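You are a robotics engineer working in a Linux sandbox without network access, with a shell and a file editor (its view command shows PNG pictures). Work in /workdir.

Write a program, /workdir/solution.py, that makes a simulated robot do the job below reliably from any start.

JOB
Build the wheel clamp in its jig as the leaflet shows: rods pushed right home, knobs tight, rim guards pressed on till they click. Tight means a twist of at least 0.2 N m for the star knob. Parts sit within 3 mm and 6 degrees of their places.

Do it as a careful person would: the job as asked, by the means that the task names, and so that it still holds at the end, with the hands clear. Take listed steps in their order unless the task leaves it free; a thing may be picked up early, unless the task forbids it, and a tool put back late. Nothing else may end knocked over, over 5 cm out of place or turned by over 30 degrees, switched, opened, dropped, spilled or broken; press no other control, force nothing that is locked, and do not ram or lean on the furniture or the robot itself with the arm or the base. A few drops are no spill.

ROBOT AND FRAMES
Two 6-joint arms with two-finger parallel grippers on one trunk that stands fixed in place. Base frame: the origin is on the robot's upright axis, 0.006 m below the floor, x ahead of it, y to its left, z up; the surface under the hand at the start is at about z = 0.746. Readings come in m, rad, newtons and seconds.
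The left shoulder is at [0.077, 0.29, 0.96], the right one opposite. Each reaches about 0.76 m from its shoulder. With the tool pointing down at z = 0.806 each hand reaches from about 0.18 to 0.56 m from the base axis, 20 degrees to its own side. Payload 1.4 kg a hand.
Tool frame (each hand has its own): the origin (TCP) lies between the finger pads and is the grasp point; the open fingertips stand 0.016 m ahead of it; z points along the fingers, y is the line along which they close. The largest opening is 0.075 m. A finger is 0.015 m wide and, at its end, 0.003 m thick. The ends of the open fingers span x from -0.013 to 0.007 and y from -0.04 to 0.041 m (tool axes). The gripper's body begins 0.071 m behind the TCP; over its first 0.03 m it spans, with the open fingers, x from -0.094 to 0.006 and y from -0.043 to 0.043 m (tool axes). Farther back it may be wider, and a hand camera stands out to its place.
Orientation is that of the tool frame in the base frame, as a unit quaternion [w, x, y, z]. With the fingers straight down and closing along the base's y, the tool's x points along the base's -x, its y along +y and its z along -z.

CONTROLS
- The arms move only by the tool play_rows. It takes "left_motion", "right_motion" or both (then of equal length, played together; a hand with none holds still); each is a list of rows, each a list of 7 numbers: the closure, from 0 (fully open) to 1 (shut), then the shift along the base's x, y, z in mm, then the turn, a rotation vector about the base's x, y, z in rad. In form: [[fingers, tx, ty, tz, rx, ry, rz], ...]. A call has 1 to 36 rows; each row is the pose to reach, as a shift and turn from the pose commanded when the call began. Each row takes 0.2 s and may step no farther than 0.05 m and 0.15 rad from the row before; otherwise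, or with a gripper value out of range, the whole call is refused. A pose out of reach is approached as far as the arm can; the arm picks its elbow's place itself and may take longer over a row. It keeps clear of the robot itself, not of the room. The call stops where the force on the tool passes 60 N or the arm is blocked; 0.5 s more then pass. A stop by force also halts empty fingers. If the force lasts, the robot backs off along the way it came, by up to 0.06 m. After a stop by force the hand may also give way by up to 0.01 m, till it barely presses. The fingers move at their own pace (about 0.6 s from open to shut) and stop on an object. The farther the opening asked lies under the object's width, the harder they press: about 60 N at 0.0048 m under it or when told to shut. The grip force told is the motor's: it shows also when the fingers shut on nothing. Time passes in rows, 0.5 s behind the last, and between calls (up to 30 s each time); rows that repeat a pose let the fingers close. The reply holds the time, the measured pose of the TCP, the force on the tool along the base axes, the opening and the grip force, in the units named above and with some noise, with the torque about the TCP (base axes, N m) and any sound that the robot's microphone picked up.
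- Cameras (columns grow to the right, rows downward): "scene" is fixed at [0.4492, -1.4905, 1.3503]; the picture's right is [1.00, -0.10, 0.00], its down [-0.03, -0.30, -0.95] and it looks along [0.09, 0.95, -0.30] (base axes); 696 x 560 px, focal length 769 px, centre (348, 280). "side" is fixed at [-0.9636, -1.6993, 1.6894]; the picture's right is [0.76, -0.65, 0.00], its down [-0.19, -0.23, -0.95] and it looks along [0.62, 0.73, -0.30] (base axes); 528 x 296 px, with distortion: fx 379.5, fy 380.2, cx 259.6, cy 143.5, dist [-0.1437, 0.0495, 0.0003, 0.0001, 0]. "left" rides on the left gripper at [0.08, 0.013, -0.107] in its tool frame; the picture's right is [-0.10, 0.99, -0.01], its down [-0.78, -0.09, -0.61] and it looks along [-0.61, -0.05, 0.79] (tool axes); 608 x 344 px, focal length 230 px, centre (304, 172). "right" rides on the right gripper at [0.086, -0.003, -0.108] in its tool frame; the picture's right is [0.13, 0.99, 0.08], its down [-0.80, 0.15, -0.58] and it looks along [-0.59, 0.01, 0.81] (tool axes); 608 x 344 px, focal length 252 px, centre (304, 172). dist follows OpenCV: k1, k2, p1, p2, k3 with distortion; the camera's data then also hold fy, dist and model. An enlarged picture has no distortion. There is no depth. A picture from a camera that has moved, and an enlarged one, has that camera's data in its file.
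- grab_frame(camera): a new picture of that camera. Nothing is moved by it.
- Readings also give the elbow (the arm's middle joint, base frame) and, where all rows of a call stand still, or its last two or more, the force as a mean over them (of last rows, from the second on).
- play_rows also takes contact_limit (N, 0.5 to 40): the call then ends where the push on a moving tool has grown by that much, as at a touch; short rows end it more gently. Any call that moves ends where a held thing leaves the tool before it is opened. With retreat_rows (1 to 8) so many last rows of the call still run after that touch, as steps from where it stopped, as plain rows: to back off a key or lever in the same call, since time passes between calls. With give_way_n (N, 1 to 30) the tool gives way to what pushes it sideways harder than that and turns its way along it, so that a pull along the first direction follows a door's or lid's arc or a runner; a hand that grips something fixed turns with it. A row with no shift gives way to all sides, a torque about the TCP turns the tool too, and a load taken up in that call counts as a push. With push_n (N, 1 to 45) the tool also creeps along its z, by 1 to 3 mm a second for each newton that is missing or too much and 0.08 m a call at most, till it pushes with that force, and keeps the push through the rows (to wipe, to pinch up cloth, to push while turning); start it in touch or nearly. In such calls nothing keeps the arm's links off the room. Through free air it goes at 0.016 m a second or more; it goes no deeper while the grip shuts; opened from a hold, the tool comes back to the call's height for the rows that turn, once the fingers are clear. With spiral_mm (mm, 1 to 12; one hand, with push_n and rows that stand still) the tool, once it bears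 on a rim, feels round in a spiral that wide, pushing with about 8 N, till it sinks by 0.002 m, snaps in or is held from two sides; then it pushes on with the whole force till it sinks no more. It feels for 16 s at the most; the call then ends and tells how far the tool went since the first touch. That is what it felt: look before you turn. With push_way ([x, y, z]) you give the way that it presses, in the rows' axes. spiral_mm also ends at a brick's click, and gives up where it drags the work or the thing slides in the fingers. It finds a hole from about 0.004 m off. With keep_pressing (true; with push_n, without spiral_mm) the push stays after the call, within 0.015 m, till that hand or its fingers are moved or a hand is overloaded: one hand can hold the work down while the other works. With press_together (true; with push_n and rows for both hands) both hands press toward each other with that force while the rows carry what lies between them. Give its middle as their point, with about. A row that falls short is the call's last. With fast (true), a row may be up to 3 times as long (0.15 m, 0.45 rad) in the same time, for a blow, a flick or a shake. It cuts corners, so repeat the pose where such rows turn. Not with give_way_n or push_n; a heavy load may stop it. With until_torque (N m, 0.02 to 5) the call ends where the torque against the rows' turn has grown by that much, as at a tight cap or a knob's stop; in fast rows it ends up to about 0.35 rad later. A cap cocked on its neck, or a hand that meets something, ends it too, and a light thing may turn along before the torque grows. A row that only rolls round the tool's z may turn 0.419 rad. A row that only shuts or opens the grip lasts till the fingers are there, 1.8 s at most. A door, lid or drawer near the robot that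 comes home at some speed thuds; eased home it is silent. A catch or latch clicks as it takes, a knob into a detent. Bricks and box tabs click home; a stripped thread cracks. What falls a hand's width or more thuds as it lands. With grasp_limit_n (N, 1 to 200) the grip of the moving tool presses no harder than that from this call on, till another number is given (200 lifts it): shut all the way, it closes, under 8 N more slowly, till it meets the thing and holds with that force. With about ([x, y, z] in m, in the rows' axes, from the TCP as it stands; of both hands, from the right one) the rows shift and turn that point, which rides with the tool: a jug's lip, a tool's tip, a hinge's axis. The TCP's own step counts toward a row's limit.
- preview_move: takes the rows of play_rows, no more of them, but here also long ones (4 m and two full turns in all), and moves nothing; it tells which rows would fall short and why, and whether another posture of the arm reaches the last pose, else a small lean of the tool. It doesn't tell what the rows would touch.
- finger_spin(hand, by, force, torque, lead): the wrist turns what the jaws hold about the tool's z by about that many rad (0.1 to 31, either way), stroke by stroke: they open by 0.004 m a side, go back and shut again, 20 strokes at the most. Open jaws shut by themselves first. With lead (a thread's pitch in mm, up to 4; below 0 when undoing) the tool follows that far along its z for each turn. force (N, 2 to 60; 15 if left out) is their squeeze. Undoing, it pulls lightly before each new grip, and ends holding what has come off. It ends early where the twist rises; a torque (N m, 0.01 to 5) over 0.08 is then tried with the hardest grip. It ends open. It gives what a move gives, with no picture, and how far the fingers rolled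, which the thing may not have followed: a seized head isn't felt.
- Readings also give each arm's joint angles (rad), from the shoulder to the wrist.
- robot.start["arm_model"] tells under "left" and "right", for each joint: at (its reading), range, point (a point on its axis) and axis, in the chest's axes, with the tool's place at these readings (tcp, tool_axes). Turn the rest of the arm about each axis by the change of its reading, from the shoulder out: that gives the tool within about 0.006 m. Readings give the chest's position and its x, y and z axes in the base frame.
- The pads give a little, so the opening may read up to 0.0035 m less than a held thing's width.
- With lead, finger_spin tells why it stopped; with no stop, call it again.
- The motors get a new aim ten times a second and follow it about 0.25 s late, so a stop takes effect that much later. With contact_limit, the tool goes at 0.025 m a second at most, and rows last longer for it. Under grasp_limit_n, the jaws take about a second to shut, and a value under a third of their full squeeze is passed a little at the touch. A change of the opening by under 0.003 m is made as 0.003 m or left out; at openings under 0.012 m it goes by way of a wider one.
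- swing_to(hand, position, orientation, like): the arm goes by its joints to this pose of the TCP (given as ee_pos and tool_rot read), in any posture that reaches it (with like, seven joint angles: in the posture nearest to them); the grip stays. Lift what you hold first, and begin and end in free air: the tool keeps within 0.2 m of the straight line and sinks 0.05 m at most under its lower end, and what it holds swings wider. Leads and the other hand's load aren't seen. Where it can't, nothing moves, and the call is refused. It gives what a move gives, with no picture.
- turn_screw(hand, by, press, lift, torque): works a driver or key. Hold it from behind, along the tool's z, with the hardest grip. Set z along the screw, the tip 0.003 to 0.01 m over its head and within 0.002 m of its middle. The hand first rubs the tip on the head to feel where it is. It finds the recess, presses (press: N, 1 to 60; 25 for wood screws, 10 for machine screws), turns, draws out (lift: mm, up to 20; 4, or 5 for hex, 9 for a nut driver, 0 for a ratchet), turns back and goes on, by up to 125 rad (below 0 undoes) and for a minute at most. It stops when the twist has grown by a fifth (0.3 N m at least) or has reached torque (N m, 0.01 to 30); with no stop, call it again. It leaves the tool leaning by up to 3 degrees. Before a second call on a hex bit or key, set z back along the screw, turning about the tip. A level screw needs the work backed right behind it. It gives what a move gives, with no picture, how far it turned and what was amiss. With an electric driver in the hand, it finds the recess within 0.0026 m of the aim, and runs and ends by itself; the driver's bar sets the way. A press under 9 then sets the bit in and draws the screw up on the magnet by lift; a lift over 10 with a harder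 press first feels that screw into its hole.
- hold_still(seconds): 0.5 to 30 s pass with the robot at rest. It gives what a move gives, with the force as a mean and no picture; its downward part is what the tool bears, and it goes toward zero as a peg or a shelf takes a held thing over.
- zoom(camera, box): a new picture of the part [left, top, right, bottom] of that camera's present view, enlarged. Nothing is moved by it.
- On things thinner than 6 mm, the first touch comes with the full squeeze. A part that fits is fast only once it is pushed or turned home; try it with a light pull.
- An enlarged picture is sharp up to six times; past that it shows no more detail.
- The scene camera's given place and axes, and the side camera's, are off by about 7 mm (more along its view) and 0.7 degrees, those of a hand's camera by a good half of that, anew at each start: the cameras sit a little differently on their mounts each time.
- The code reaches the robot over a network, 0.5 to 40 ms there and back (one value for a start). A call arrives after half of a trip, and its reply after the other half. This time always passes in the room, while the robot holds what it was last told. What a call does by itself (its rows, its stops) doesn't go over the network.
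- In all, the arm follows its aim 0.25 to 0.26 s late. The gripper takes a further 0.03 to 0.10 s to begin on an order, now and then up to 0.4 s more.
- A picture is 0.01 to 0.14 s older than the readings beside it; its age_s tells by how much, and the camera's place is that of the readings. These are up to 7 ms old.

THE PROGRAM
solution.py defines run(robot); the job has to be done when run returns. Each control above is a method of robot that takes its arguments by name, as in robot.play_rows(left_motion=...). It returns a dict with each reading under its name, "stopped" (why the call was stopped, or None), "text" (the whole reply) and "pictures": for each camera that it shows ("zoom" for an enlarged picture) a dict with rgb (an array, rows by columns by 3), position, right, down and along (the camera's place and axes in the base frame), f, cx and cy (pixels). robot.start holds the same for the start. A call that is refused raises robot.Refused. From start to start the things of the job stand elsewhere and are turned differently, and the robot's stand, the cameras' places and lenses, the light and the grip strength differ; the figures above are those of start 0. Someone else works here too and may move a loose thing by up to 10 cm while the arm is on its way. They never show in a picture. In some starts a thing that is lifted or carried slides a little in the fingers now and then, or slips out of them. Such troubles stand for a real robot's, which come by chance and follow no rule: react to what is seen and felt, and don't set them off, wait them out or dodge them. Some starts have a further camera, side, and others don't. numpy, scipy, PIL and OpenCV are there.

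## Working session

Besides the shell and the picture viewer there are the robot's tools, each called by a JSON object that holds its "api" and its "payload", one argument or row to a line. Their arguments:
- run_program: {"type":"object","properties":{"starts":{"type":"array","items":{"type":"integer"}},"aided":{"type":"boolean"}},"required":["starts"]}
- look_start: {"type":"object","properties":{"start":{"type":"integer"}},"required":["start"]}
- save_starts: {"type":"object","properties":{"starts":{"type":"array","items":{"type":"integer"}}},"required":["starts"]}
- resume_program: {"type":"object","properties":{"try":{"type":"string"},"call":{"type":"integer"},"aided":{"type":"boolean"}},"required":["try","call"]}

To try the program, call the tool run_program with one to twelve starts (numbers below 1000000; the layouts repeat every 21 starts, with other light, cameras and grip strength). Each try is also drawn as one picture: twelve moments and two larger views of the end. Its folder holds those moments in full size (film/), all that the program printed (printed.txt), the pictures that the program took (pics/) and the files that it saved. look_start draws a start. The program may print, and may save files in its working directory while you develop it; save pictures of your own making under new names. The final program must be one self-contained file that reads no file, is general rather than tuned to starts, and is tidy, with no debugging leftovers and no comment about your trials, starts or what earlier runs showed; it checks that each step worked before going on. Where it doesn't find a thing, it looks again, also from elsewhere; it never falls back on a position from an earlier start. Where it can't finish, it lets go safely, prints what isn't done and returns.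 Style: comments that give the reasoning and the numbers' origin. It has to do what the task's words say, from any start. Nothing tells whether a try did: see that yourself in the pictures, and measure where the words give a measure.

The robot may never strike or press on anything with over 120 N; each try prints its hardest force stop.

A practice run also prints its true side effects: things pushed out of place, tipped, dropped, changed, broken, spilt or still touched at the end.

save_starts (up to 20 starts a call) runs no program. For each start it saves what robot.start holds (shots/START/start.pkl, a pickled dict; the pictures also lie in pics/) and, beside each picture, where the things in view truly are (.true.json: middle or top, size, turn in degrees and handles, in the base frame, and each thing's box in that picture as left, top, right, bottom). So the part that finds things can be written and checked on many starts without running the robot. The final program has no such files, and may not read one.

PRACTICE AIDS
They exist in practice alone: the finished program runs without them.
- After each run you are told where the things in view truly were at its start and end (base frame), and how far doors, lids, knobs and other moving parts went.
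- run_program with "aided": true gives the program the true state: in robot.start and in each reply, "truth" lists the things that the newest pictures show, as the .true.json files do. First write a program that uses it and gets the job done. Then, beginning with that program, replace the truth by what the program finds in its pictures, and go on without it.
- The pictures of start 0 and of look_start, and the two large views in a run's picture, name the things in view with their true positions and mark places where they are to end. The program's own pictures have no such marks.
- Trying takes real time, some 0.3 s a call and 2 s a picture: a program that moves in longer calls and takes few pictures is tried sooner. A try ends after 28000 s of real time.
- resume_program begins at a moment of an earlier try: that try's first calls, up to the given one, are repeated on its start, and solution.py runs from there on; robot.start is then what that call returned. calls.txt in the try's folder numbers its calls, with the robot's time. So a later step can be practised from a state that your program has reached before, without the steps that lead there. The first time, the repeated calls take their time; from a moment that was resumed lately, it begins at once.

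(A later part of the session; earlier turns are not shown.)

```bash
cd /workdir; tools/pr 013 6 100 200
```

```text
[3 5s] [-0.24  0.54  1.5   0.84 -0.   -0.01] 421.0 0.61 [-2.8 -2.5  2.4] [ 0.3 -0.1  0. ] lag [0.  0.6 1.8]
[5 7s] [-0.25  0.69  1.26  0.93 -0.   -0.01] 459.0 0.59 [-0.8 -0.9  1.6] [0.2 0.  0.1] lag [ 0.  -0.3  1.2]
[7 9s] [-0.24  0.78  1.1   0.99 -0.   -0.01] 478.0 0.56 [1.8 0.5 0.7] [0.2 0.1 0.2] lag [ 0.6 -0.1  0.7]
[9 10s] [-0.24  0.84  1.    1.03 -0.   -0.01] 488.0 0.58 [ 3.5  1.5 -0.1] [0.1 0.2 0.2] lag [ 1.2 -0.1  0.8]
[11 11s] [-0.25  0.89  0.9   1.08 -0.   -0.01] 498.0 0.57 [ 5.7  2.8 -1.1] [0.1 0.3 0.3] lag [ 0.4 -0.2  1.7]
[13 12s] [-0.24  0.95  0.8   1.13 -0.01 -0.01] 506.0 0.56 [ 7.5  3.9 -2. ] [0.1 0.3 0.4] lag [0.9 0.2 1.8]
[15 14s] [-0.24  1.    0.71  1.17 -0.   -0.01] 513.0 0.57 [ 9.4  5.2 -2.6] [0.  0.4 0.4] lag [0.8 0.5 1.1]
[17 16s] [-0.24  1.06  0.6   1.22 -0.   -0.01] 519.0 0.59 [10.9  6.3 -3.6] [0.  0.3 0.5] lag [1.1 0.6 1. ]
[19 18s] [-0.24  1.14  0.43  1.3  -0.01 -0.01] 525.0 0.62 [13.3  7.8 -5.2] [-0.   0.3  0.6] lag [1.5 0.8 1.1]
[21 19s] [-0.24  1.06  0.6   1.23 -0.   -0.01] 519.0 0.59 [11.1  7.4 -4.7] [0.  0.4 0.6] lag [-0.9  1.7 -2. ]
[23 21s] [-0.24  0.95  0.8   1.13 -0.   -0.  ] 506.0 0.57 [ 7.5  6.9 -2.8] [0.1 0.5 0.7] lag [-0.8  1.6 -1.7]
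[25 23s] [-0.24  0.84  1.    1.04 -0.   -0.  ] 488.0 0.58 [ 3.8  4.1 -1. ] [0.2 0.3 0.5] lag [-1.1  1.  -1.6]
[27 25s] [-0.24  0.7   1.24  0.94  0.    0.  ] 459.0 0.58 [-1.   1.4  1. ] [0.2 0.1 0.3] lag [-0.3  0.7 -1.4]
[29 27s] [-0.21  0.69  1.5   0.35 -0.   -0.  ] 524.0 0.56 [-1.3 -2.1  1.7] [ 0.1 -0.  -0.1] lag [-2.2 -0.1 -1.6]
[31 29s] [-0.21  0.82  1.26  0.45 -0.   -0.  ] 559.0 0.61 [ 2.8 -0.3  1.2] [ 0.1 -0.  -0. ] lag [ 0.2 -0.1  1.7]
[33 31s] [-0.21  0.9   1.1   0.51 -0.   -0.01] 577.0 0.68 [4.6 1.2 0.2] [ 0.1 -0.1  0.1] lag [1.2 0.3 1.9]
[35 32s] [-0.21  0.96  1.    0.56 -0.   -0.01] 588.0 0.70 [ 5.9  2.  -0.5] [ 0.1 -0.2  0.3] lag [1.4 0.2 2.2]
[37 34s] [-0.21  1.01  0.91  0.61 -0.01 -0.01] 597.0 0.69 [ 6.9  3.1 -1.3] [ 0.1 -0.2  0.3] lag [0.8 0.6 2. ]
[39 35s] [-0.21  1.06  0.81  0.65 -0.01 -0.01] 605.0 0.69 [ 8.4  4.  -2.1] [ 0.1 -0.2  0.4] lag [0.5 0.1 1.8]
[41 37s] [-0.21  1.12  0.71  0.7  -0.01 -0.01] 612.0 0.69 [ 9.9  5.  -2.8] [ 0.1 -0.1  0.4] lag [0.7 0.2 1.6]
[43 38s] [-0.21  1.17  0.61  0.75 -0.01 -0.01] 617.0 0.70 [12.   6.  -3.5] [ 0.1 -0.1  0.5] lag [1.4 0.5 2.3]
[45 40s] [-0.21  1.24  0.46  0.82 -0.01 -0.01] 623.0 0.70 [13.6  7.4 -3.9] [ 0.1 -0.1  0.6] lag [0.9 0.5 1.4]
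[47 41s] [-0.21  1.17  0.61  0.76 -0.   -0.01] 617.0 0.69 [11.9  6.8 -5. ] [0.  0.1 0.5] lag [-1.3  1.8 -3.4]
[49 43s] [-0.21  1.07  0.8   0.66 -0.   -0.01] 605.0 0.68 [ 8.3  7.  -2.9] [0.1 0.  0.6] lag [-1.3  1.5 -3. ]
[51 45s] [-0.21  0.97  1.    0.57 -0.   -0.01] 588.0 0.68 [ 6.1  5.5 -1.6] [ 0.1 -0.   0.5] lag [-0.8  2.  -2.6]
[53 46s] [-0.21  0.83  1.25  0.46 -0.   -0.  ] 559.0 0.59 [2.4 2.7 0.3] [0.1 0.1 0.3] lag [-1.   0.6 -2.4]
[55 50s] [-0.01  0.55  1.5   0.72 -0.03  1.12] 476.0 0.68 [-3.3 -1.7  1.3] [ 0.1 -0.2 -0.2] lag [ 0.4 -0.7 -1.5]
[57 52s] [-0.    0.69  1.26  0.81 -0.03  1.13] 513.0 0.62 [-1.1 -1.3  0.8] [-0.  -0.2 -0. ] lag [-0.   0.   1.1]
[59 54s] [ 0.    0.78  1.1   0.87 -0.03  1.13] 532.0 0.61 [ 1.5 -1.1 -0.2] [ 0.1 -0.1  0.1] lag [0.4 0.1 1.3]
[61 55s] [ 0.    0.84  1.    0.91 -0.03  1.14] 543.0 0.63 [ 3.5 -0.7 -1.1] [0.  0.  0.2] lag [0.1 0.6 1.4]
[63 57s] [ 0.01  0.9   0.89  0.96 -0.03  1.14] 553.0 0.47 [-6.8  0.1 -6.2] [-0.8 -2.8  3.2] lag [0.6 0.3 1.7]
[65 58s] [ 0.01  0.95  0.8   1.01 -0.03  1.14] 561.0 0.54 [12.5  0.3 -2.2] [ 0.  -0.3  0.6] lag [ 0.2 -0.   1.7]
[67 60s] [ 0.01  1.    0.69  1.06 -0.03  1.14] 568.0 0.58 [15.5  0.5 -3.8] [0.  0.1 0.5] lag [0.7 0.5 2.3]
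[69 61s] [ 0.01  1.04  0.62  1.09 -0.03  1.14] 573.0 0.60 [16.1  1.3 -4.1] [-0.  -0.   0.6] lag [-0.1  0.2  1.9]
[71 62s] [ 0.01  1.13  0.45  1.17 -0.03  1.14] 579.0 0.60 [19.2  1.8 -5.4] [0.  0.2 0.6] lag [0.4 0.7 2.5]
[73 64s] [ 0.01  1.06  0.6   1.1  -0.03  1.14] 573.0 0.59 [16.4  2.5 -5. ] [0.1 0.2 0.7] lag [-0.6  0.5 -2.1]
[75 66s] [ 0.01  0.96  0.79  1.01 -0.03  1.14] 561.0 0.52 [13.4  2.6 -4. ] [0.  0.2 0.7] lag [-1.   1.  -1.6]
[77 68s] [ 0.    0.84  1.    0.92 -0.03  1.14] 543.0 0.63 [ 4.1  2.1 -1.8] [0.  0.2 0.4] lag [-1.1  0.3 -1.9]
[79 69s] [-0.    0.7   1.25  0.82 -0.03  1.14] 513.0 0.66 [-0.8  1.3  0.3] [-0.   0.   0.2] lag [-0.4 -0.1 -2.2]
[79 69s] end; cpu 5
```

```bash
cd /workdir && ls && wc -l src/*.py exp/*.py tools/*
```

```text
exp
pics
runs
shots
solution.py
src
start0
tools
v
   218 src/10_geom.py
   155 src/20_shapes.py
   100 src/25_kinds.py
   210 src/30_fit.py
   204 src/40_arm.py
   101 src/50_bench.py
   179 src/60_calibrate.py
    25 src/70_survey.py
    19 exp/e1.py
    18 exp/e2.py
    36 exp/e3.py
    21 exp/e4.py
    10 exp/e5.py
    20 exp/e6.py
    20 exp/e7.py
    37 exp/hook.py
    59 exp/lib0.py
     6 tools/build.py
    27 tools/dev.py
    54 tools/fingfit.py
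    27 tools/kinfit.py
    40 tools/measure.py
    16 tools/mont.py
    30 tools/pose6.py
     3 tools/pr
    66 tools/sfm.py
    93 tools/shapes_p.py
    12 tools/tri.py
     7 tools/truth.py
    10 tools/vw.py
  1823 total
```

```bash
cd /workdir && cat src/10_geom.py src/20_shapes.py
```

```text
import itertools
import math

import cv2
import numpy as np
from scipy.optimize import least_squares
from scipy.spatial import ConvexHull
from scipy.spatial.transform import Rotation

# ---------------------------------------------------------------------------------------------
# Geometry. Lengths are in mm and angles in rad throughout; poses are 4 x 4 matrices.
# ---------------------------------------------------------------------------------------------

DEG = math.pi / 180
EX, EY, EZ = np.eye(3)


def norm(v):
    return float(np.linalg.norm(v))


def unit(v):
    v = np.asarray(v, float)
    return v / np.maximum(np.linalg.norm(v, axis=-1, keepdims=True), 1e-12)


def rot(vector):
    return cv2.Rodrigues(np.array(vector, float))[0]


def rotvec(matrix):
    return Rotation.from_matrix(matrix).as_rotvec()


def pose(rotation=None, position=(0, 0, 0)):
    T = np.eye(4)
    if rotation is not None:
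        T[:3, :3] = rotation
    T[:3, 3] = position
    return T


def inv(T):
    return pose(T[:3, :3].T, -T[:3, :3].T @ T[:3, 3])


def apply(T, points):
    return np.asarray(points, float) @ T[:3, :3].T + T[:3, 3]


def shifted(T, shift):
    return pose(None, shift) @ T


def turned(T, vector, about=None):
    """T turned by a rotation vector about a point (its own origin by default)."""
    about = T[:3, 3] if about is None else about
    R = rot(vector)
    return pose(R @ T[:3, :3], about + R @ (T[:3, 3] - about))


def nudged(T, twist):
    return pose(rot(twist[3:]) @ T[:3, :3], T[:3, 3] + twist[:3])


def twist_to(A, B):
    """The shift and turn for which nudged(A, twist) is B."""
    return np.concatenate([B[:3, 3] - A[:3, 3], rotvec(B[:3, :3] @ A[:3, :3].T)])


def lever(arm):
    """The matrix that turns a twist about a point into the same twist about point + arm."""
    matrix = np.eye(6)
    matrix[:3, 3:] = np.cross(np.eye(3), arm).T
    return matrix


def spin(axis, angles):
    """Poses turned about the x, y or z axis (0, 1, 2), one for each angle."""
    angles = np.asarray(angles, float)
    T = np.tile(np.eye(4), angles.shape + (1, 1))
    i, j = (axis + 1) % 3, (axis + 2) % 3
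    T[..., i, i] = T[..., j, j] = np.cos(angles)
    T[..., j, i], T[..., i, j] = np.sin(angles), -np.sin(angles)
    return T


def at(x=0.0, y=0.0, z=0.0):
    return pose(None, (x, y, z))


def angle(a, b):
    return math.atan2(norm(np.cross(a, b)), float(np.dot(a, b)))


def arc(a, b):
    """The shortest rotation vector that turns direction a into direction b."""
    axis = np.cross(a, b)
    if norm(axis) < 1e-9:
        axis = np.cross(a, EX if abs(a[0]) < 0.9 else EY)
    return unit(axis) * angle(a, b)


def heading(v):
    return math.atan2(v[1], v[0])


def nearest_rotation(matrix):
    u, _, vt = np.linalg.svd(matrix)
    return u @ vt


def circle(radius, z=0.0, n=36):
    a = np.arange(n) * 2 * math.pi / n
    return np.stack([radius * np.cos(a), radius * np.sin(a), np.full(n, float(z))], 1)


def rectangle(half_x, half_y, z=0.0):
    return np.array([[half_x, -half_y, z], [half_x, half_y, z],
                     [-half_x, half_y, z], [-half_x, -half_y, z]], float)


class Hull:
    """A convex solid, as its corners and its face planes (normal . x + offset <= 0 inside)."""

    def __init__(self, points, planes=None):
        self.points = np.asarray(points, float).reshape(-1, 3)
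        if planes is None:
            planes = np.unique(ConvexHull(self.points).equations.round(4), axis=0)
        self.planes = planes
        self.centre = self.points.mean(0)
        self.radius = math.sqrt(((self.points - self.centre) ** 2).sum(1).max())

    def moved(self, T, grow=0.0):
        normals = self.planes[:, :3] @ T[:3, :3].T
        offsets = self.planes[:, 3] - normals @ T[:3, 3] - grow
        hull = Hull(apply(T, self.points), np.column_stack([normals, offsets]))
        hull.radius += 2 * max(grow, 0)
        return hull


def hidden(eye, points, hulls):
    """Which points lie behind one of the hulls; a point on a hull's own surface is not hidden."""
    rays = points - eye
    lengths = np.linalg.norm(rays, axis=1)
    out = np.zeros(len(points), bool)
    if not hulls or not len(points):
        return out
    centres = np.array([h.centre for h in hulls]) - eye
    radii = np.array([h.radius for h in hulls])[:, None]
    along = centres @ (rays / lengths[:, None]).T
    near = ((centres ** 2).sum(1)[:, None] - along ** 2 < radii ** 2) & (along - radii < lengths)
    for k in np.flatnonzero(near.any(1)):
        chosen = np.flatnonzero(near[k] & ~out)
        planes = hulls[k].planes
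        slope = rays[chosen] @ planes[:, :3].T + 1e-12
        t = -(planes[:, :3] @ eye + planes[:, 3] + 0.1) / slope
        enter = np.where(slope < 0, t, 0).max(1, initial=0)
        leave = np.where(slope > 0, t, 1).min(1, initial=1)
        out[chosen] = enter < leave
    return out


class Shape:
    """A rigid thing: the edges that a camera can see of it, and convex solids that fill it."""

    def __init__(self):
        self.pieces = []
        self.hulls = []

    def add_edges(self, a, b, face_a, face_b, outline_only=False):
        flag = np.full((len(a), 1), float(outline_only))
        self.pieces.append(np.hstack([a, b, np.broadcast_to(face_a, a.shape),
                                      np.broadcast_to(face_b, a.shape), flag]))

    def mark(self, ring, normal):
        """A closed line drawn on a face: a hole's rim or the border of a painted patch."""
        self.add_edges(ring, np.roll(ring, -1, 0), normal, normal)

    def loft(self, rings, round_=False, soft=(), solid=True):
        """A body through a stack of counter-clockwise rings. The sides of a round body, and the
        rings listed in soft, show only where they form the outline."""
        rings = np.asarray(rings, float)
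        ahead = np.roll(rings, -1, 1)
        sides = unit(np.cross(ahead[1:] - rings[:-1], rings[1:] - ahead[:-1]))
        up = unit(np.cross(rings[0] - rings[0].mean(0), ahead[0] - rings[0].mean(0)).sum(0))
        faces = [-up, *sides, up]
        for j, ring in enumerate(rings):
            self.add_edges(ring, ahead[j], faces[j], faces[j + 1], j in soft)
        for j, side in enumerate(sides):
            if (rings[j + 1] - rings[j]).mean(0) @ up > 0.3:
                self.add_edges(rings[j], rings[j + 1], np.roll(side, 1, 0), side, round_)
                if solid:
                    self.hulls.append(Hull(rings[j:j + 2]))

    def block(self, half_x, half_y, bottom, top, x=0.0, y=0.0):
        self.loft([rectangle(half_x, half_y, z) + [x, y, 0] for z in (bottom, top)])

    def lathe(self, profile, T=np.eye(4), n=36, soft=()):
        self.loft([apply(T, circle(r, z, n)) for r, z in profile], round_=n > 8, soft=soft)

    def finish(self, scale=1.0):
        """Scale the shape and cut its edges into pieces short enough to be culled one by one."""
        edges = np.vstack(self.pieces)
        count = np.ceil(np.linalg.norm(edges[:, 3:6] - edges[:, :3], axis=1) / 5).astype(int)
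        self.index = np.repeat(np.arange(len(edges)), count)
        self.part = np.concatenate([np.arange(c) for c in count])[:, None]
        self.count = count[self.index][:, None]
        edges = edges[self.index]
        self.step = (edges[:, 3:6] - edges[:, :3]) / self.count * scale
        self.start = edges[:, :3] * scale + self.part * self.step
        self.face_a, self.face_b = edges[:, 6:9], edges[:, 9:12]
        self.outline_only = edges[:, 12] > 0
        self.hulls = [Hull(h.points * scale, h.planes * [1, 1, 1, scale]) for h in self.hulls]
        self.corners = np.vstack([h.points for h in self.hulls] or [self.start])
        self.bounds = np.array([self.corners.min(0), self.corners.max(0)])
        self.boxes = np.array([(h.points.min(0), h.points.max(0)) for h in self.hulls])
        return self


# ---------------------------------------------------------------------------------------------
# The things of the job. Their dimensions are measured from enlarged pictures of the kit. Kits
# differ in size by some percent as a whole; that factor is found when the jig is measured.
# ---------------------------------------------------------------------------------------------

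# Jig frame: on the table under the blue pocket, x along the pockets, y towards the black one.
POCKET_Y = {'end bracket': 121.96, 'head carriage': 0.0, 'sliding bracket': -121.76}
HALF_WIDTH = {'end bracket': 16.65, 'head carriage': 25.1, 'sliding bracket': 16.65}
PLATE_TOP, POCKET_FLOOR, POCKET_TOP = 7.72, 31.74, 37.98
# Bracket frame: the middle of its underside, with the jig's axes when it is seated.
BRACKET_TOP, BORE_X, BORE_Z, EAR_HOLE_X, STUD_TOP = 29.0, 37.3, 15.2, 73.1, 42.5
# Round parts have z along their axis, from the end that goes on first; a rod from its middle.
ROD_RADIUS, ROD_HALF = 6.4, 158.0
CLAW_PIN, CLAW_SHOULDER, CLAW_LENGTH = 17.8, 49.8, 61.0
GUARD_RADIUS, GUARD_LENGTH = 8.83, 21.37
KNOB_HEIGHT = 28.4


def jig_shape():
    shape = Shape()
    # The plate's edges are rounded, so it only hides things and is not fitted.
    shape.hulls.append(Hull([rectangle(66, 157.6, z) for z in (0, PLATE_TOP - 0.3)]))
    for name, y in POCKET_Y.items():
        half, centre = HALF_WIDTH[name] + 0.52, y * EY
        shape.hulls.append(Hull([rectangle(52.94, half, z) + centre for z in (0, POCKET_FLOOR)]))
        shape.mark(rectangle(46.58, half - 0.35, POCKET_FLOOR + 0.43) + centre, EZ)
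        walls = ((54.2, half - 0.13, PLATE_TOP), (half, 52.94, POCKET_FLOOR)) * 2
        for k, (inner, length, foot) in enumerate(walls):
            section = ((inner, foot), (inner + 6.26, PLATE_TOP), (inner + 6.26, POCKET_TOP),
                       (inner + 1.98, POCKET_TOP), (inner, POCKET_TOP - 2.77))
            shape.loft([apply(at(y=y) @ spin(2, k * 90 * DEG), [(x, end, z) for x, z in section])
                        for end in (length, -length)])
    for x, y in itertools.product((-55.87, 55.87), (-63.81, 61.05)):
        shape.lathe([(5.43, PLATE_TOP), (5.43, 10.47), (5.08, 10.82)], at(x, y), n=6)
    return shape


def holder_shape():
    shape = Shape()
    shape.block(44.7, 104.5, 1.2, 7.4)
    shape.block(14.7, 93, 7.4, 27.8, x=20.6)
    for y in np.arange(-1.5, 2) * 52.3:
        shape.mark(circle(5.2, 27.8) + [20.6, y, 0], EZ)
    return shape


def rack_shape():
    shape = Shape()
    shape.block(6.9, 94.4, 0, 3.8)
    for y in (-101.6, 101.6):
        shape.block(36.8, 7.2, 0, 12.7, y=y)
        for x in (-32.2, -13.9, 13.9, 32.2):
            shape.block(1.6, 7.2, 12.7, 17.9, x, y)
    return shape


def bracket_shape(name):
    shape, half = Shape(), HALF_WIDTH[name]
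    shape.block(53.55, half, 0, BRACKET_TOP)
    for side in (-1, 1):
        bore = at(side * BORE_X, 0, BORE_Z) @ spin(0, -90 * DEG)
        shape.mark(apply(bore, circle(7.0, -half)), -EY)
        if name == 'end bracket':
            shape.lathe([(8.36, half), (8.36, half + 2.66)], bore)
        else:
            shape.mark(apply(bore, circle(7.0, half)), EY)
        if name == 'head carriage':
            shape.lathe([(5.7, BRACKET_TOP), (5.7, 36.5), (5.2, 37)], at(side * 42.05))
        else:
            ear = [(53.55, -15.7), (82.3, -12.05), (88.6, -5.6)]
            ear += [(x, -y) for x, y in ear[::-1]]
            shape.loft([[(side * x, side * y, z) for x, y in ear] for z in (9.4, BRACKET_TOP)])
            shape.mark(circle(4.95, BRACKET_TOP) + side * EAR_HOLE_X * EX, EZ)
    if name != 'end bracket':
        shape.lathe([(3.1, BRACKET_TOP), (3.1, STUD_TOP - 0.5), (2.6, STUD_TOP)], n=24)
    return shape


def rod_shape():
    shape = Shape()
    shape.lathe([(4.3, -ROD_HALF), (ROD_RADIUS, 3.5 - ROD_HALF),
                 (ROD_RADIUS, ROD_HALF - 3.5), (4.3, ROD_HALF)])
    return shape


def claw_shape():
    shape = Shape()
    shape.lathe([(3.8, 0), (4.55, 1), (4.55, CLAW_PIN), (9.95, CLAW_PIN), (9.95, 22.1),
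                 (9.55, 22.5), (7.81, 22.5), (7.81, 49.4), (7.4, CLAW_SHOULDER),
                 (4.69, CLAW_SHOULDER), (4.69, 59.4), (3.85, CLAW_LENGTH)])
    return shape


def guard_shape():
    shape = Shape()
    shape.lathe([(8.43, 0), (GUARD_RADIUS, 0.4), (GUARD_RADIUS, 13.84), (6.57, 15.73),
                 (6.57, 17.57), (8.36, 19.37), (7.45, GUARD_LENGTH)], soft=(1,))
    shape.mark(circle(5.3), -EZ)
    return shape


def knob_shape():
    shape = Shape()
    shape.lathe([(8.26, 0.4), (8.26, 15.25)])
    star = 16.72 + 1.85 * np.cos(6 * np.arange(72) * 5 * DEG)
    levels = ((1, 15.25), (1, 25.5), (0.856, KNOB_HEIGHT))
    shape.loft([circle(k * star, z, 72) for k, z in levels], round_=True, soft=(1,), solid=False)
    shape.hulls.append(Hull([circle(k * 14.5, z, 12) for k, z in levels]))
    for lobes in spin(2, np.arange(3) * 60 * DEG):
        shape.hulls.append(Hull([apply(lobes, rectangle(17, 2.8, z)) for z in (15.25, 25.5)]))
    return shape


def finger_edges(gap):
    """The edges of the hand's own fingers that its camera sees, in the tool frame."""
    shape = Shape()
    wires = ([(7.0, 2.91, 15), (7.19, 7.61, -11.93), (7.45, 22.16, -47.3), (7.49, 23.65, -52)],
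             [(-3.55, 0.03, 15.5), (-17.37, 0.08, 0), (-40, 1.67, -24.98)],
             [(5.5, 0.24, 16), (-2.55, 0.24, 16)], [(7, 0.3, 15.35), (7, 2.6, 15.35)])
    for wire, side in itertools.product(wires, (-1, 1)):
        points = (np.array(wire) + gap / 2 * EY) * [1, side, 1]
        shape.add_edges(points[:-1], points[1:], EX, EX)
    return shape.finish()


# A finger is a wedge. At each z of the tool: the x of its thin far edge, and its thickness at
# the straight edge (x = 7) that faces the camera.
FINGER_Z, FINGER_FAR, FINGER_THICK = (-52, -16, 0, 16), (-90, -40, -20, -3.5), (24, 9.3, 5.6, 2.9)


def finger_hulls(gap):
    """Solids round the fingers and the palm: what the camera cannot see past."""
    sections = np.array([[(7.3, 0, z), (7.3, thick, z), (far, 0, z), (far, 3, z)]
                         for z, far, thick in zip(FINGER_Z, FINGER_FAR, FINGER_THICK)])
    hulls = [Hull((sections[k:k + 2] + gap / 2 * EY) * [1, side, 1])
             for k in range(3) for side in (-1, 1)]
    return hulls + [Hull([rectangle(54, 64, z) - 41 * EX for z in (-90, -52)])]


def hand_balls(gap, lens):
    """Balls (x, y, z, radius) that cover the fingers, the gripper's body and its camera."""
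    balls = []
    for z in (15, 11, 6, 0, -7, -15, -25, -37, -50):
        radius = 1 + 0.08 * (15 - z)
        far, thick = np.interp(z, FINGER_Z, FINGER_FAR), np.interp(z, FINGER_Z, FINGER_THICK)
        inner, outer = gap / 2 + radius, gap / 2 + thick - radius / 2
        spots = [(6.5, inner), *np.linspace((6.5, outer), (far + 0.5, inner + 1), 3 + (z < 5))]
        balls += [(x, side * y, z, radius) for x, y in spots for side in (-1, 1)]
    for y in np.linspace(-1, 1, 5) * max(40, gap / 2 + 16):
        balls += [(x, y, z, 13) for x, z in ((-86, -64), (-55, -70), (-25, -70), (4, -64), (6, -90))]
    balls += [(lens[0], lens[1], lens[2], 17), (lens[0] + 15, lens[1], lens[2] - 20, 26),
              (50, 0, -130, 25), (-44, 0, -150, 60)]
    return np.array(balls)
```

```bash
cd /workdir && cat src/25_kinds.py src/30_fit.py
```

```text
def facing(towards, tilt):
    """Tool poses whose fingers close level and lean by `tilt` from straight down to a heading."""
    return spin(2, towards) @ spin(1, math.pi - np.asarray(tilt))


def grips(frame, reach, tilts):
    """Tool poses that take a part from above at the origin of `frame`, closing along its y, with
    the lowest corner of the fingers `reach` mm below that point."""
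    tip, corners = np.array([1, 0, 10]), np.array([[7, 0, 16], [-3.5, 0, 16]])
    poses = []
    for G in facing(0, np.array(tilts) * DEG):
        down = -G[2, :3]
        pad = tip + down * (((corners - tip) @ down).max() - reach)
        poses.append(frame @ G @ at(*-pad))
    return poses


class Kind:
    """What all things of one name share.
    twins: the turns that leave such a thing looking the same.
    rests: the poses in which it can lie on the plane z = 0, the usual one first.
    grips: (cost, width between the fingers, tool poses in the thing's frame)."""

    def __init__(self, name, shape, scale, twins=np.eye(4)[None], rests=(np.eye(4),), grips=()):
        self.name, self.shape, self.twins = name, shape.finish(scale), twins
        self.round = len(twins) >= 36
        self.middle = self.shape.bounds.mean(0)
        self.rests = np.array(rests)
        self.grips = np.array([G for _, _, poses in grips for G in poses]).reshape(-1, 4, 4)
        self.costs = np.array([cost for cost, _, poses in grips for _ in poses])
        self.widths = np.array([width * scale for _, width, poses in grips for _ in poses])
        self.rests[:, :3, 3] *= scale
        self.grips[:, :3, 3] *= scale


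def make_kinds(scale):
    def turns(count):
        return spin(2, np.arange(count) * 2 * math.pi / count)

    def sideways(z, reach, tilts):
        """Grips on a round part that lies on its side, from either end."""
        return [G for end in turns(2) for G in grips(at(z=z) @ spin(1, 90 * DEG) @ end, reach, tilts)]

    # Past -30 degrees the gripper's body would meet the table, past 50 the camera.
    tilts = range(-30, 51, 5)
    lying = spin(1, -90 * DEG)
    leaflet, stand = Shape(), Shape()
    leaflet.block(110, 260, 0, 280)
    stand.block(163, 470, 700, 833)
    kinds = [Kind('jig', jig_shape(), scale), Kind('holder', holder_shape(), scale),
             Kind('rack', rack_shape(), scale, turns(2)), Kind('leaflet', leaflet, 1.0),
             Kind('stand', stand, 1.0)]
    for name, half in HALF_WIDTH.items():
        ways = 2 if name == 'end bracket' else 1
        kinds.append(Kind(name, bracket_shape(name), scale, turns(3 - ways), grips=[
            (0, 2 * half, grips(at(z=21) @ way, 11, tilts)) for way in turns(ways)]))
    kinds.append(Kind('guide rod', rod_shape(), scale,
                      np.vstack([turns(36), spin(0, math.pi) @ turns(36)]), [at(z=ROD_RADIUS) @ lying],
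                      [(0, 2 * ROD_RADIUS, sideways(25, 4.6, (-10, 0, 10, 20)))]))
    kinds.append(Kind('star knob', knob_shape(), scale, turns(6), grips=[
        (0, 32, grips(at(z=21), 7, tilts))]))
    kinds.append(Kind('clamp claw', claw_shape(), scale, turns(36), grips=[
        (0, 15.6, grips(at(z=36), 10, tilts))]))
    kinds.append(Kind('rim guard', guard_shape(), scale, turns(36),
                      [at(z=GUARD_RADIUS) @ lying, np.eye(4), at(z=GUARD_LENGTH) @ spin(1, math.pi)],
                      [(0, 2 * GUARD_RADIUS, grips(at(z=9), 7, tilts)),
                       (0, 2 * GUARD_RADIUS, sideways(8, 6, tilts)),
                       (1, 2 * GUARD_RADIUS, grips(at(z=7) @ spin(1, math.pi), 7, tilts)),
                       (1, GUARD_LENGTH, [G for way in (-90, 90) for G in grips(
                           at(z=GUARD_LENGTH / 2) @ spin(1, 90 * DEG) @ spin(2, way * DEG), 6.5, tilts)])]))
    return {kind.name: kind for kind in kinds}


class Thing:
    def __init__(self, kind, T):
        self.kind, self.T = kind, T
        self.name, self.shape = kind.name, kind.shape
        self.seat = None  # where it belongs, once it has been built in

    @property
    def middle(self):
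        return apply(self.T, self.kind.middle)

    @property
    def corners(self):
        return apply(self.T, self.shape.corners)

    def distance(self, points, far):
        """How far points are from the thing, exact up to `far` mm."""
        def outside(p, low, high):
            beyond = np.maximum(low - p, p - high)
            return np.linalg.norm(np.maximum(beyond, 0), axis=-1) + np.minimum(beyond.max(-1), 0)

        local = apply(inv(self.T), points)
        out = outside(local, *self.shape.bounds)
        near = np.flatnonzero(out < far)
        out[near] = outside(local[near, None], self.shape.boxes[:, 0], self.shape.boxes[:, 1]).min(1)
        return out


# ---------------------------------------------------------------------------------------------
# Fitting shapes to pictures. Colours and light change, edges do not, so a thing's pose is found
# by laying its projected edges onto the picture's edges.
# ---------------------------------------------------------------------------------------------

EDGE_BINS = 12
EDGE_HALF = 2.5  # grey levels per pixel at which an edge counts half: just above the grain


class View:
    """One picture, with the camera's pose T and the solids of the hand that block its sight."""

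    def __init__(self, rgb, f, cx, cy, T, blockers=()):
        self.rgb, self.f, self.T = rgb, f, T
        self.centre = np.array([cx, cy]) - 0.5
        self.size = np.array(rgb.shape[1::-1])
        self.blockers = list(blockers)  # in the camera's own frame
        self.cache = {}

    @property
    def eye(self):
        return self.T[:3, 3]

    def project(self, points):
        local = apply(inv(self.T), points)
        return self.centre + self.f * local[..., :2] / np.maximum(local[..., 2:], 1.0)

    def ray(self, pixels):
        flat = (np.asarray(pixels, float) - self.centre) / self.f
        return unit(np.concatenate([flat, np.ones_like(flat[..., :1])], -1)) @ self.T[:3, :3].T

    def at_height(self, pixels, z):
        rays = self.ray(pixels)
        return self.eye + rays * (z - self.eye[2]) / np.minimum(rays[..., 2:], -1e-3)

    def inside(self, pixels, border=3):
        return ((pixels >= border) & (pixels < self.size - 1 - border)).all(-1)

    def sees(self, points, others=()):
        points = np.asarray(points, float).reshape(-1, 3)
        seen = self.inside(self.project(points))
        seen[seen] = ~hidden(np.zeros(3), apply(inv(self.T), points[seen]), self.blockers)
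        seen[seen] = ~hidden(self.eye, points[seen], list(others))
        return seen

    def tensor(self, level):
        """The colour structure tensor (xx, xy, yy) of the picture, halved `level` times."""
        if ('tensor', level) not in self.cache:
            image = self.rgb.astype(np.float32)
            for _ in range(level):
                image = cv2.resize(image, None, fx=0.5, fy=0.5, interpolation=cv2.INTER_AREA)
            image = cv2.GaussianBlur(image, (0, 0), 0.6 if level else 0.8)
            gx = cv2.Sobel(image, cv2.CV_32F, 1, 0, scale=1 / 8)
            gy = cv2.Sobel(image, cv2.CV_32F, 0, 1, scale=1 / 8)
            self.cache['tensor', level] = np.dstack(
                [(a * b) @ np.full(3, 1 / 3, np.float32) for a, b in ((gx, gx), (gx, gy), (gy, gy))])
        return self.cache['tensor', level]

    def responses(self, level):
        """For each edge direction, a map of how clearly (0 to 1) such an edge runs there."""
        if ('responses', level) not in self.cache:
            maps = []
            for a in np.arange(EDGE_BINS) * math.pi / EDGE_BINS:
                clear = edge_strength(self.tensor(level), math.cos(a), math.sin(a))[1]
                maps.append(cv2.GaussianBlur(clear, (0, 0), 0.8))
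            self.cache['responses', level] = np.array(maps)
        return self.cache['responses', level]


def edge_strength(tensor, nx, ny):
    """The gradient across an edge with this normal, and how clear and well aligned it is."""
    xx, xy, yy = tensor[..., 0], tensor[..., 1], tensor[..., 2]
    across = np.maximum(xx * (nx * nx) + xy * (2 * nx * ny) + yy * (ny * ny), 0)
    along = np.sqrt(np.maximum(xx + yy - across, 0))
    across = np.sqrt(across)
    aligned = np.maximum(across - 1.5 * along, 0)
    return across, aligned ** 2 / (across * aligned + EDGE_HALF ** 2)


def edge_samples(shape, T, view, others=(), most=400, spacing=2.5):
    """Points spread over the shape's visible edges: where they lie on the shape, their pixels,
    the edges' normals in the picture, and the index of each one's piece of edge."""
    M = inv(view.T) @ T
    eye = inv(M)[:3, 3]
    sight = eye - shape.start
    front_a = (sight * shape.face_a).sum(1) > 0
    front_b = (sight * shape.face_b).sum(1) > 0
    index = np.flatnonzero(np.where(shape.outline_only, front_a != front_b, front_a | front_b))
    a = apply(M, shape.start[index])
    b = a + shape.step[index] @ M[:3, :3].T
    pa, pb = (view.centre + view.f * c[:, :2] / np.maximum(c[:, 2:], 1.0) for c in (a, b))
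    keep = (a[:, 2] > 20) & (view.inside(pa) | view.inside(pb))
    index, pa, run = index[keep], pa[keep], (pb - pa)[keep]
    ends = np.concatenate([[0], np.cumsum(np.linalg.norm(run, axis=1))])
    spacing = max(spacing, ends[-1] / most)
    places = np.arange(spacing / 2, ends[-1], spacing)
    k = np.searchsorted(ends, places) - 1
    t = ((places - ends[k]) / (ends[k + 1] - ends[k]))[:, None]
    points = shape.start[index[k]] + t * shape.step[index[k]]
    world = apply(T, points)
    seen = ~hidden(eye, points, shape.hulls)
    seen[seen] = view.sees(world[seen], others)
    normals = unit(run[k][seen][:, ::-1] * [1, -1])
    return points[seen], view.project(world[seen]), normals, index[k][seen]


def edge_candidates(view, pixels, normals, reach, level):
    """Edges met along each normal within `reach` pixels of that level: their offsets in
    full-size pixels, and their clearness."""
    size = 2 ** level
    steps = np.arange(-reach - 1, reach + 2)
    places = (pixels[:, None] + 0.5) / size - 0.5 + steps[:, None] * normals[:, None]
    tensor = cv2.remap(view.tensor(level), places.astype(np.float32), None, cv2.INTER_LINEAR,
                       borderMode=cv2.BORDER_REPLICATE)
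    across, clear = edge_strength(tensor, normals[:, :1], normals[:, 1:])
    left, mid, right = across[:, :-2], across[:, 1:-1], across[:, 2:]
    # The cameras sharpen, which leaves a weak echo beside every strong edge.
    strongest = cv2.dilate(across, np.ones((1, 7), np.uint8))[:, 1:-1]
    peak = (mid > left) & (mid >= right) & (mid > 0.25 * strongest)
    fine = np.clip(0.5 * (left - right) / np.minimum(left - 2 * mid + right, -1e-6), -0.5, 0.5)
    return (steps[1:-1] + fine) * size, clear[:, 1:-1] * peak


def shift_scores(view, pixels, normals, reach, level):
    """The mean edge response of a template for every shift within `reach` pixels of that level."""
    maps = view.responses(level)
    bins = np.round(np.arctan2(normals[:, 1], normals[:, 0]) * EDGE_BINS / math.pi).astype(int)
    places = np.round((pixels + 0.5) / 2 ** level - 0.5).astype(int)
    total = np.zeros((2 * reach + 1, 2 * reach + 1), np.float32)
    for (x, y), b in zip(places.tolist(), (bins % EDGE_BINS).tolist()):
        top, left = max(reach - y, 0), max(reach - x, 0)
        patch = maps[b, y - reach + top:y + reach + 1, x - reach + left:x + reach + 1]
        total[top:top + patch.shape[0], left:left + patch.shape[1]] += patch
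    return total / max(len(places), 1)


def spread(shift, turn, axes=np.eye(3)):
    """The information matrix of a pose known to these standard deviations along the given axes."""
    info = np.zeros((6, 6))
    info[:3, :3] = axes @ np.diag(np.ones(3) / np.square(shift)) @ axes.T
    info[3:, 3:] = axes @ np.diag(np.ones(3) / np.square(turn)) @ axes.T
    return info


class Fit:
    """A fitted pose T, the share of its edges that were found (score), how many edge points
    were in sight (count), and the information matrix that the pictures give on the pose."""

    def __init__(self, T, score=0.0, count=0, info=np.zeros((6, 6))):
        self.T, self.score, self.count, self.info = T, score, count, info


# Stages of a fit: picture level, and the first and last width (pixels) of the matching window.
STAGES = ((2, 2.5, 1.2), (1, 2.2, 1.0), (0, 2.0, 1.0), (0, 1.0, 0.7))


def refine(shape, T, views, prior, others=(), level=1, believed=None, most=400):
    """Pull a pose onto the edges in the views, from coarse (`level`) to fine.
    `prior` is the information matrix that ties it to the pose `believed`."""
    believed = T if believed is None else believed
    fit = Fit(T)
    for level, wide, narrow in STAGES[2 - level:]:
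        size, found = 2 ** level, []
        for view in views:
            points, pixels, normals, _ = edge_samples(shape, T, view, others, most)
            if len(points) < 6:
                continue
            arm = points @ T[:3, :3].T
            local = apply(inv(view.T), arm + T[:3, 3])
            slope = np.column_stack([normals, -(normals * local[:, :2]).sum(1) / local[:, 2]])
            slope = (slope * view.f / local[:, 2:]) @ view.T[:3, :3].T
            found.append((np.hstack([slope, np.cross(arm, slope)]),
                          *edge_candidates(view, pixels, normals, int(3 * wide), level)))
        if not found:
            return Fit(T)
        jacobian, offsets, clear = (np.vstack(column) for column in zip(*found))
        # Neighbouring points err alike, so all together count as some 30 points of 0.4 pixels.
        trust = min(1.0, 30 / len(offsets)) / (0.4 * size) ** 2
        start, step = twist_to(believed, T), np.zeros(6)
        for width in np.geomspace(wide, narrow, 10) * size:
            miss = offsets - (jacobian @ step)[:, None]
            likely = clear * np.exp(-0.5 * (miss / width) ** 2)
            total = likely.sum(1)
            target = (likely * offsets).sum(1) / (total + 1e-9)
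            weighted = jacobian.T * (trust * total / (total + 0.15))
            info = weighted @ jacobian
            step = np.linalg.solve(info + prior, weighted @ target - prior @ start)
        T = nudged(T, step)
        miss = offsets - (jacobian @ step)[:, None]
        score = (clear * np.exp(-0.5 * (miss / size) ** 2)).max(1).mean()
        fit = Fit(T, float(score), len(offsets), info)
    return fit


def slide(shape, T, view, reach, level, others=(), peaks=1):
    """Slide a pose across the line of sight, by up to `reach` mm, to where its edges match best.
    Returns (score, pose) for the best few places."""
    _, pixels, normals, _ = edge_samples(shape, T, view, others, most=200)
    if len(pixels) < 6:
        return []
    depth = max(apply(inv(view.T), T[:3, 3])[2], 60)
    pixel = depth / view.f * 2 ** level
    cells = int(np.clip(reach / pixel, 1, 80))
    scores = shift_scores(view, pixels, normals, cells, level)
    ys, xs = np.nonzero(scores >= cv2.dilate(scores, np.ones((5, 5), np.uint8)))
    best = np.argsort(-scores[ys, xs])[:peaks]
    return [(float(scores[y, x]), shifted(T, view.T[:3, :2] @ [x - cells, y - cells] * pixel))
            for y, x in zip(ys[best], xs[best])]
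```

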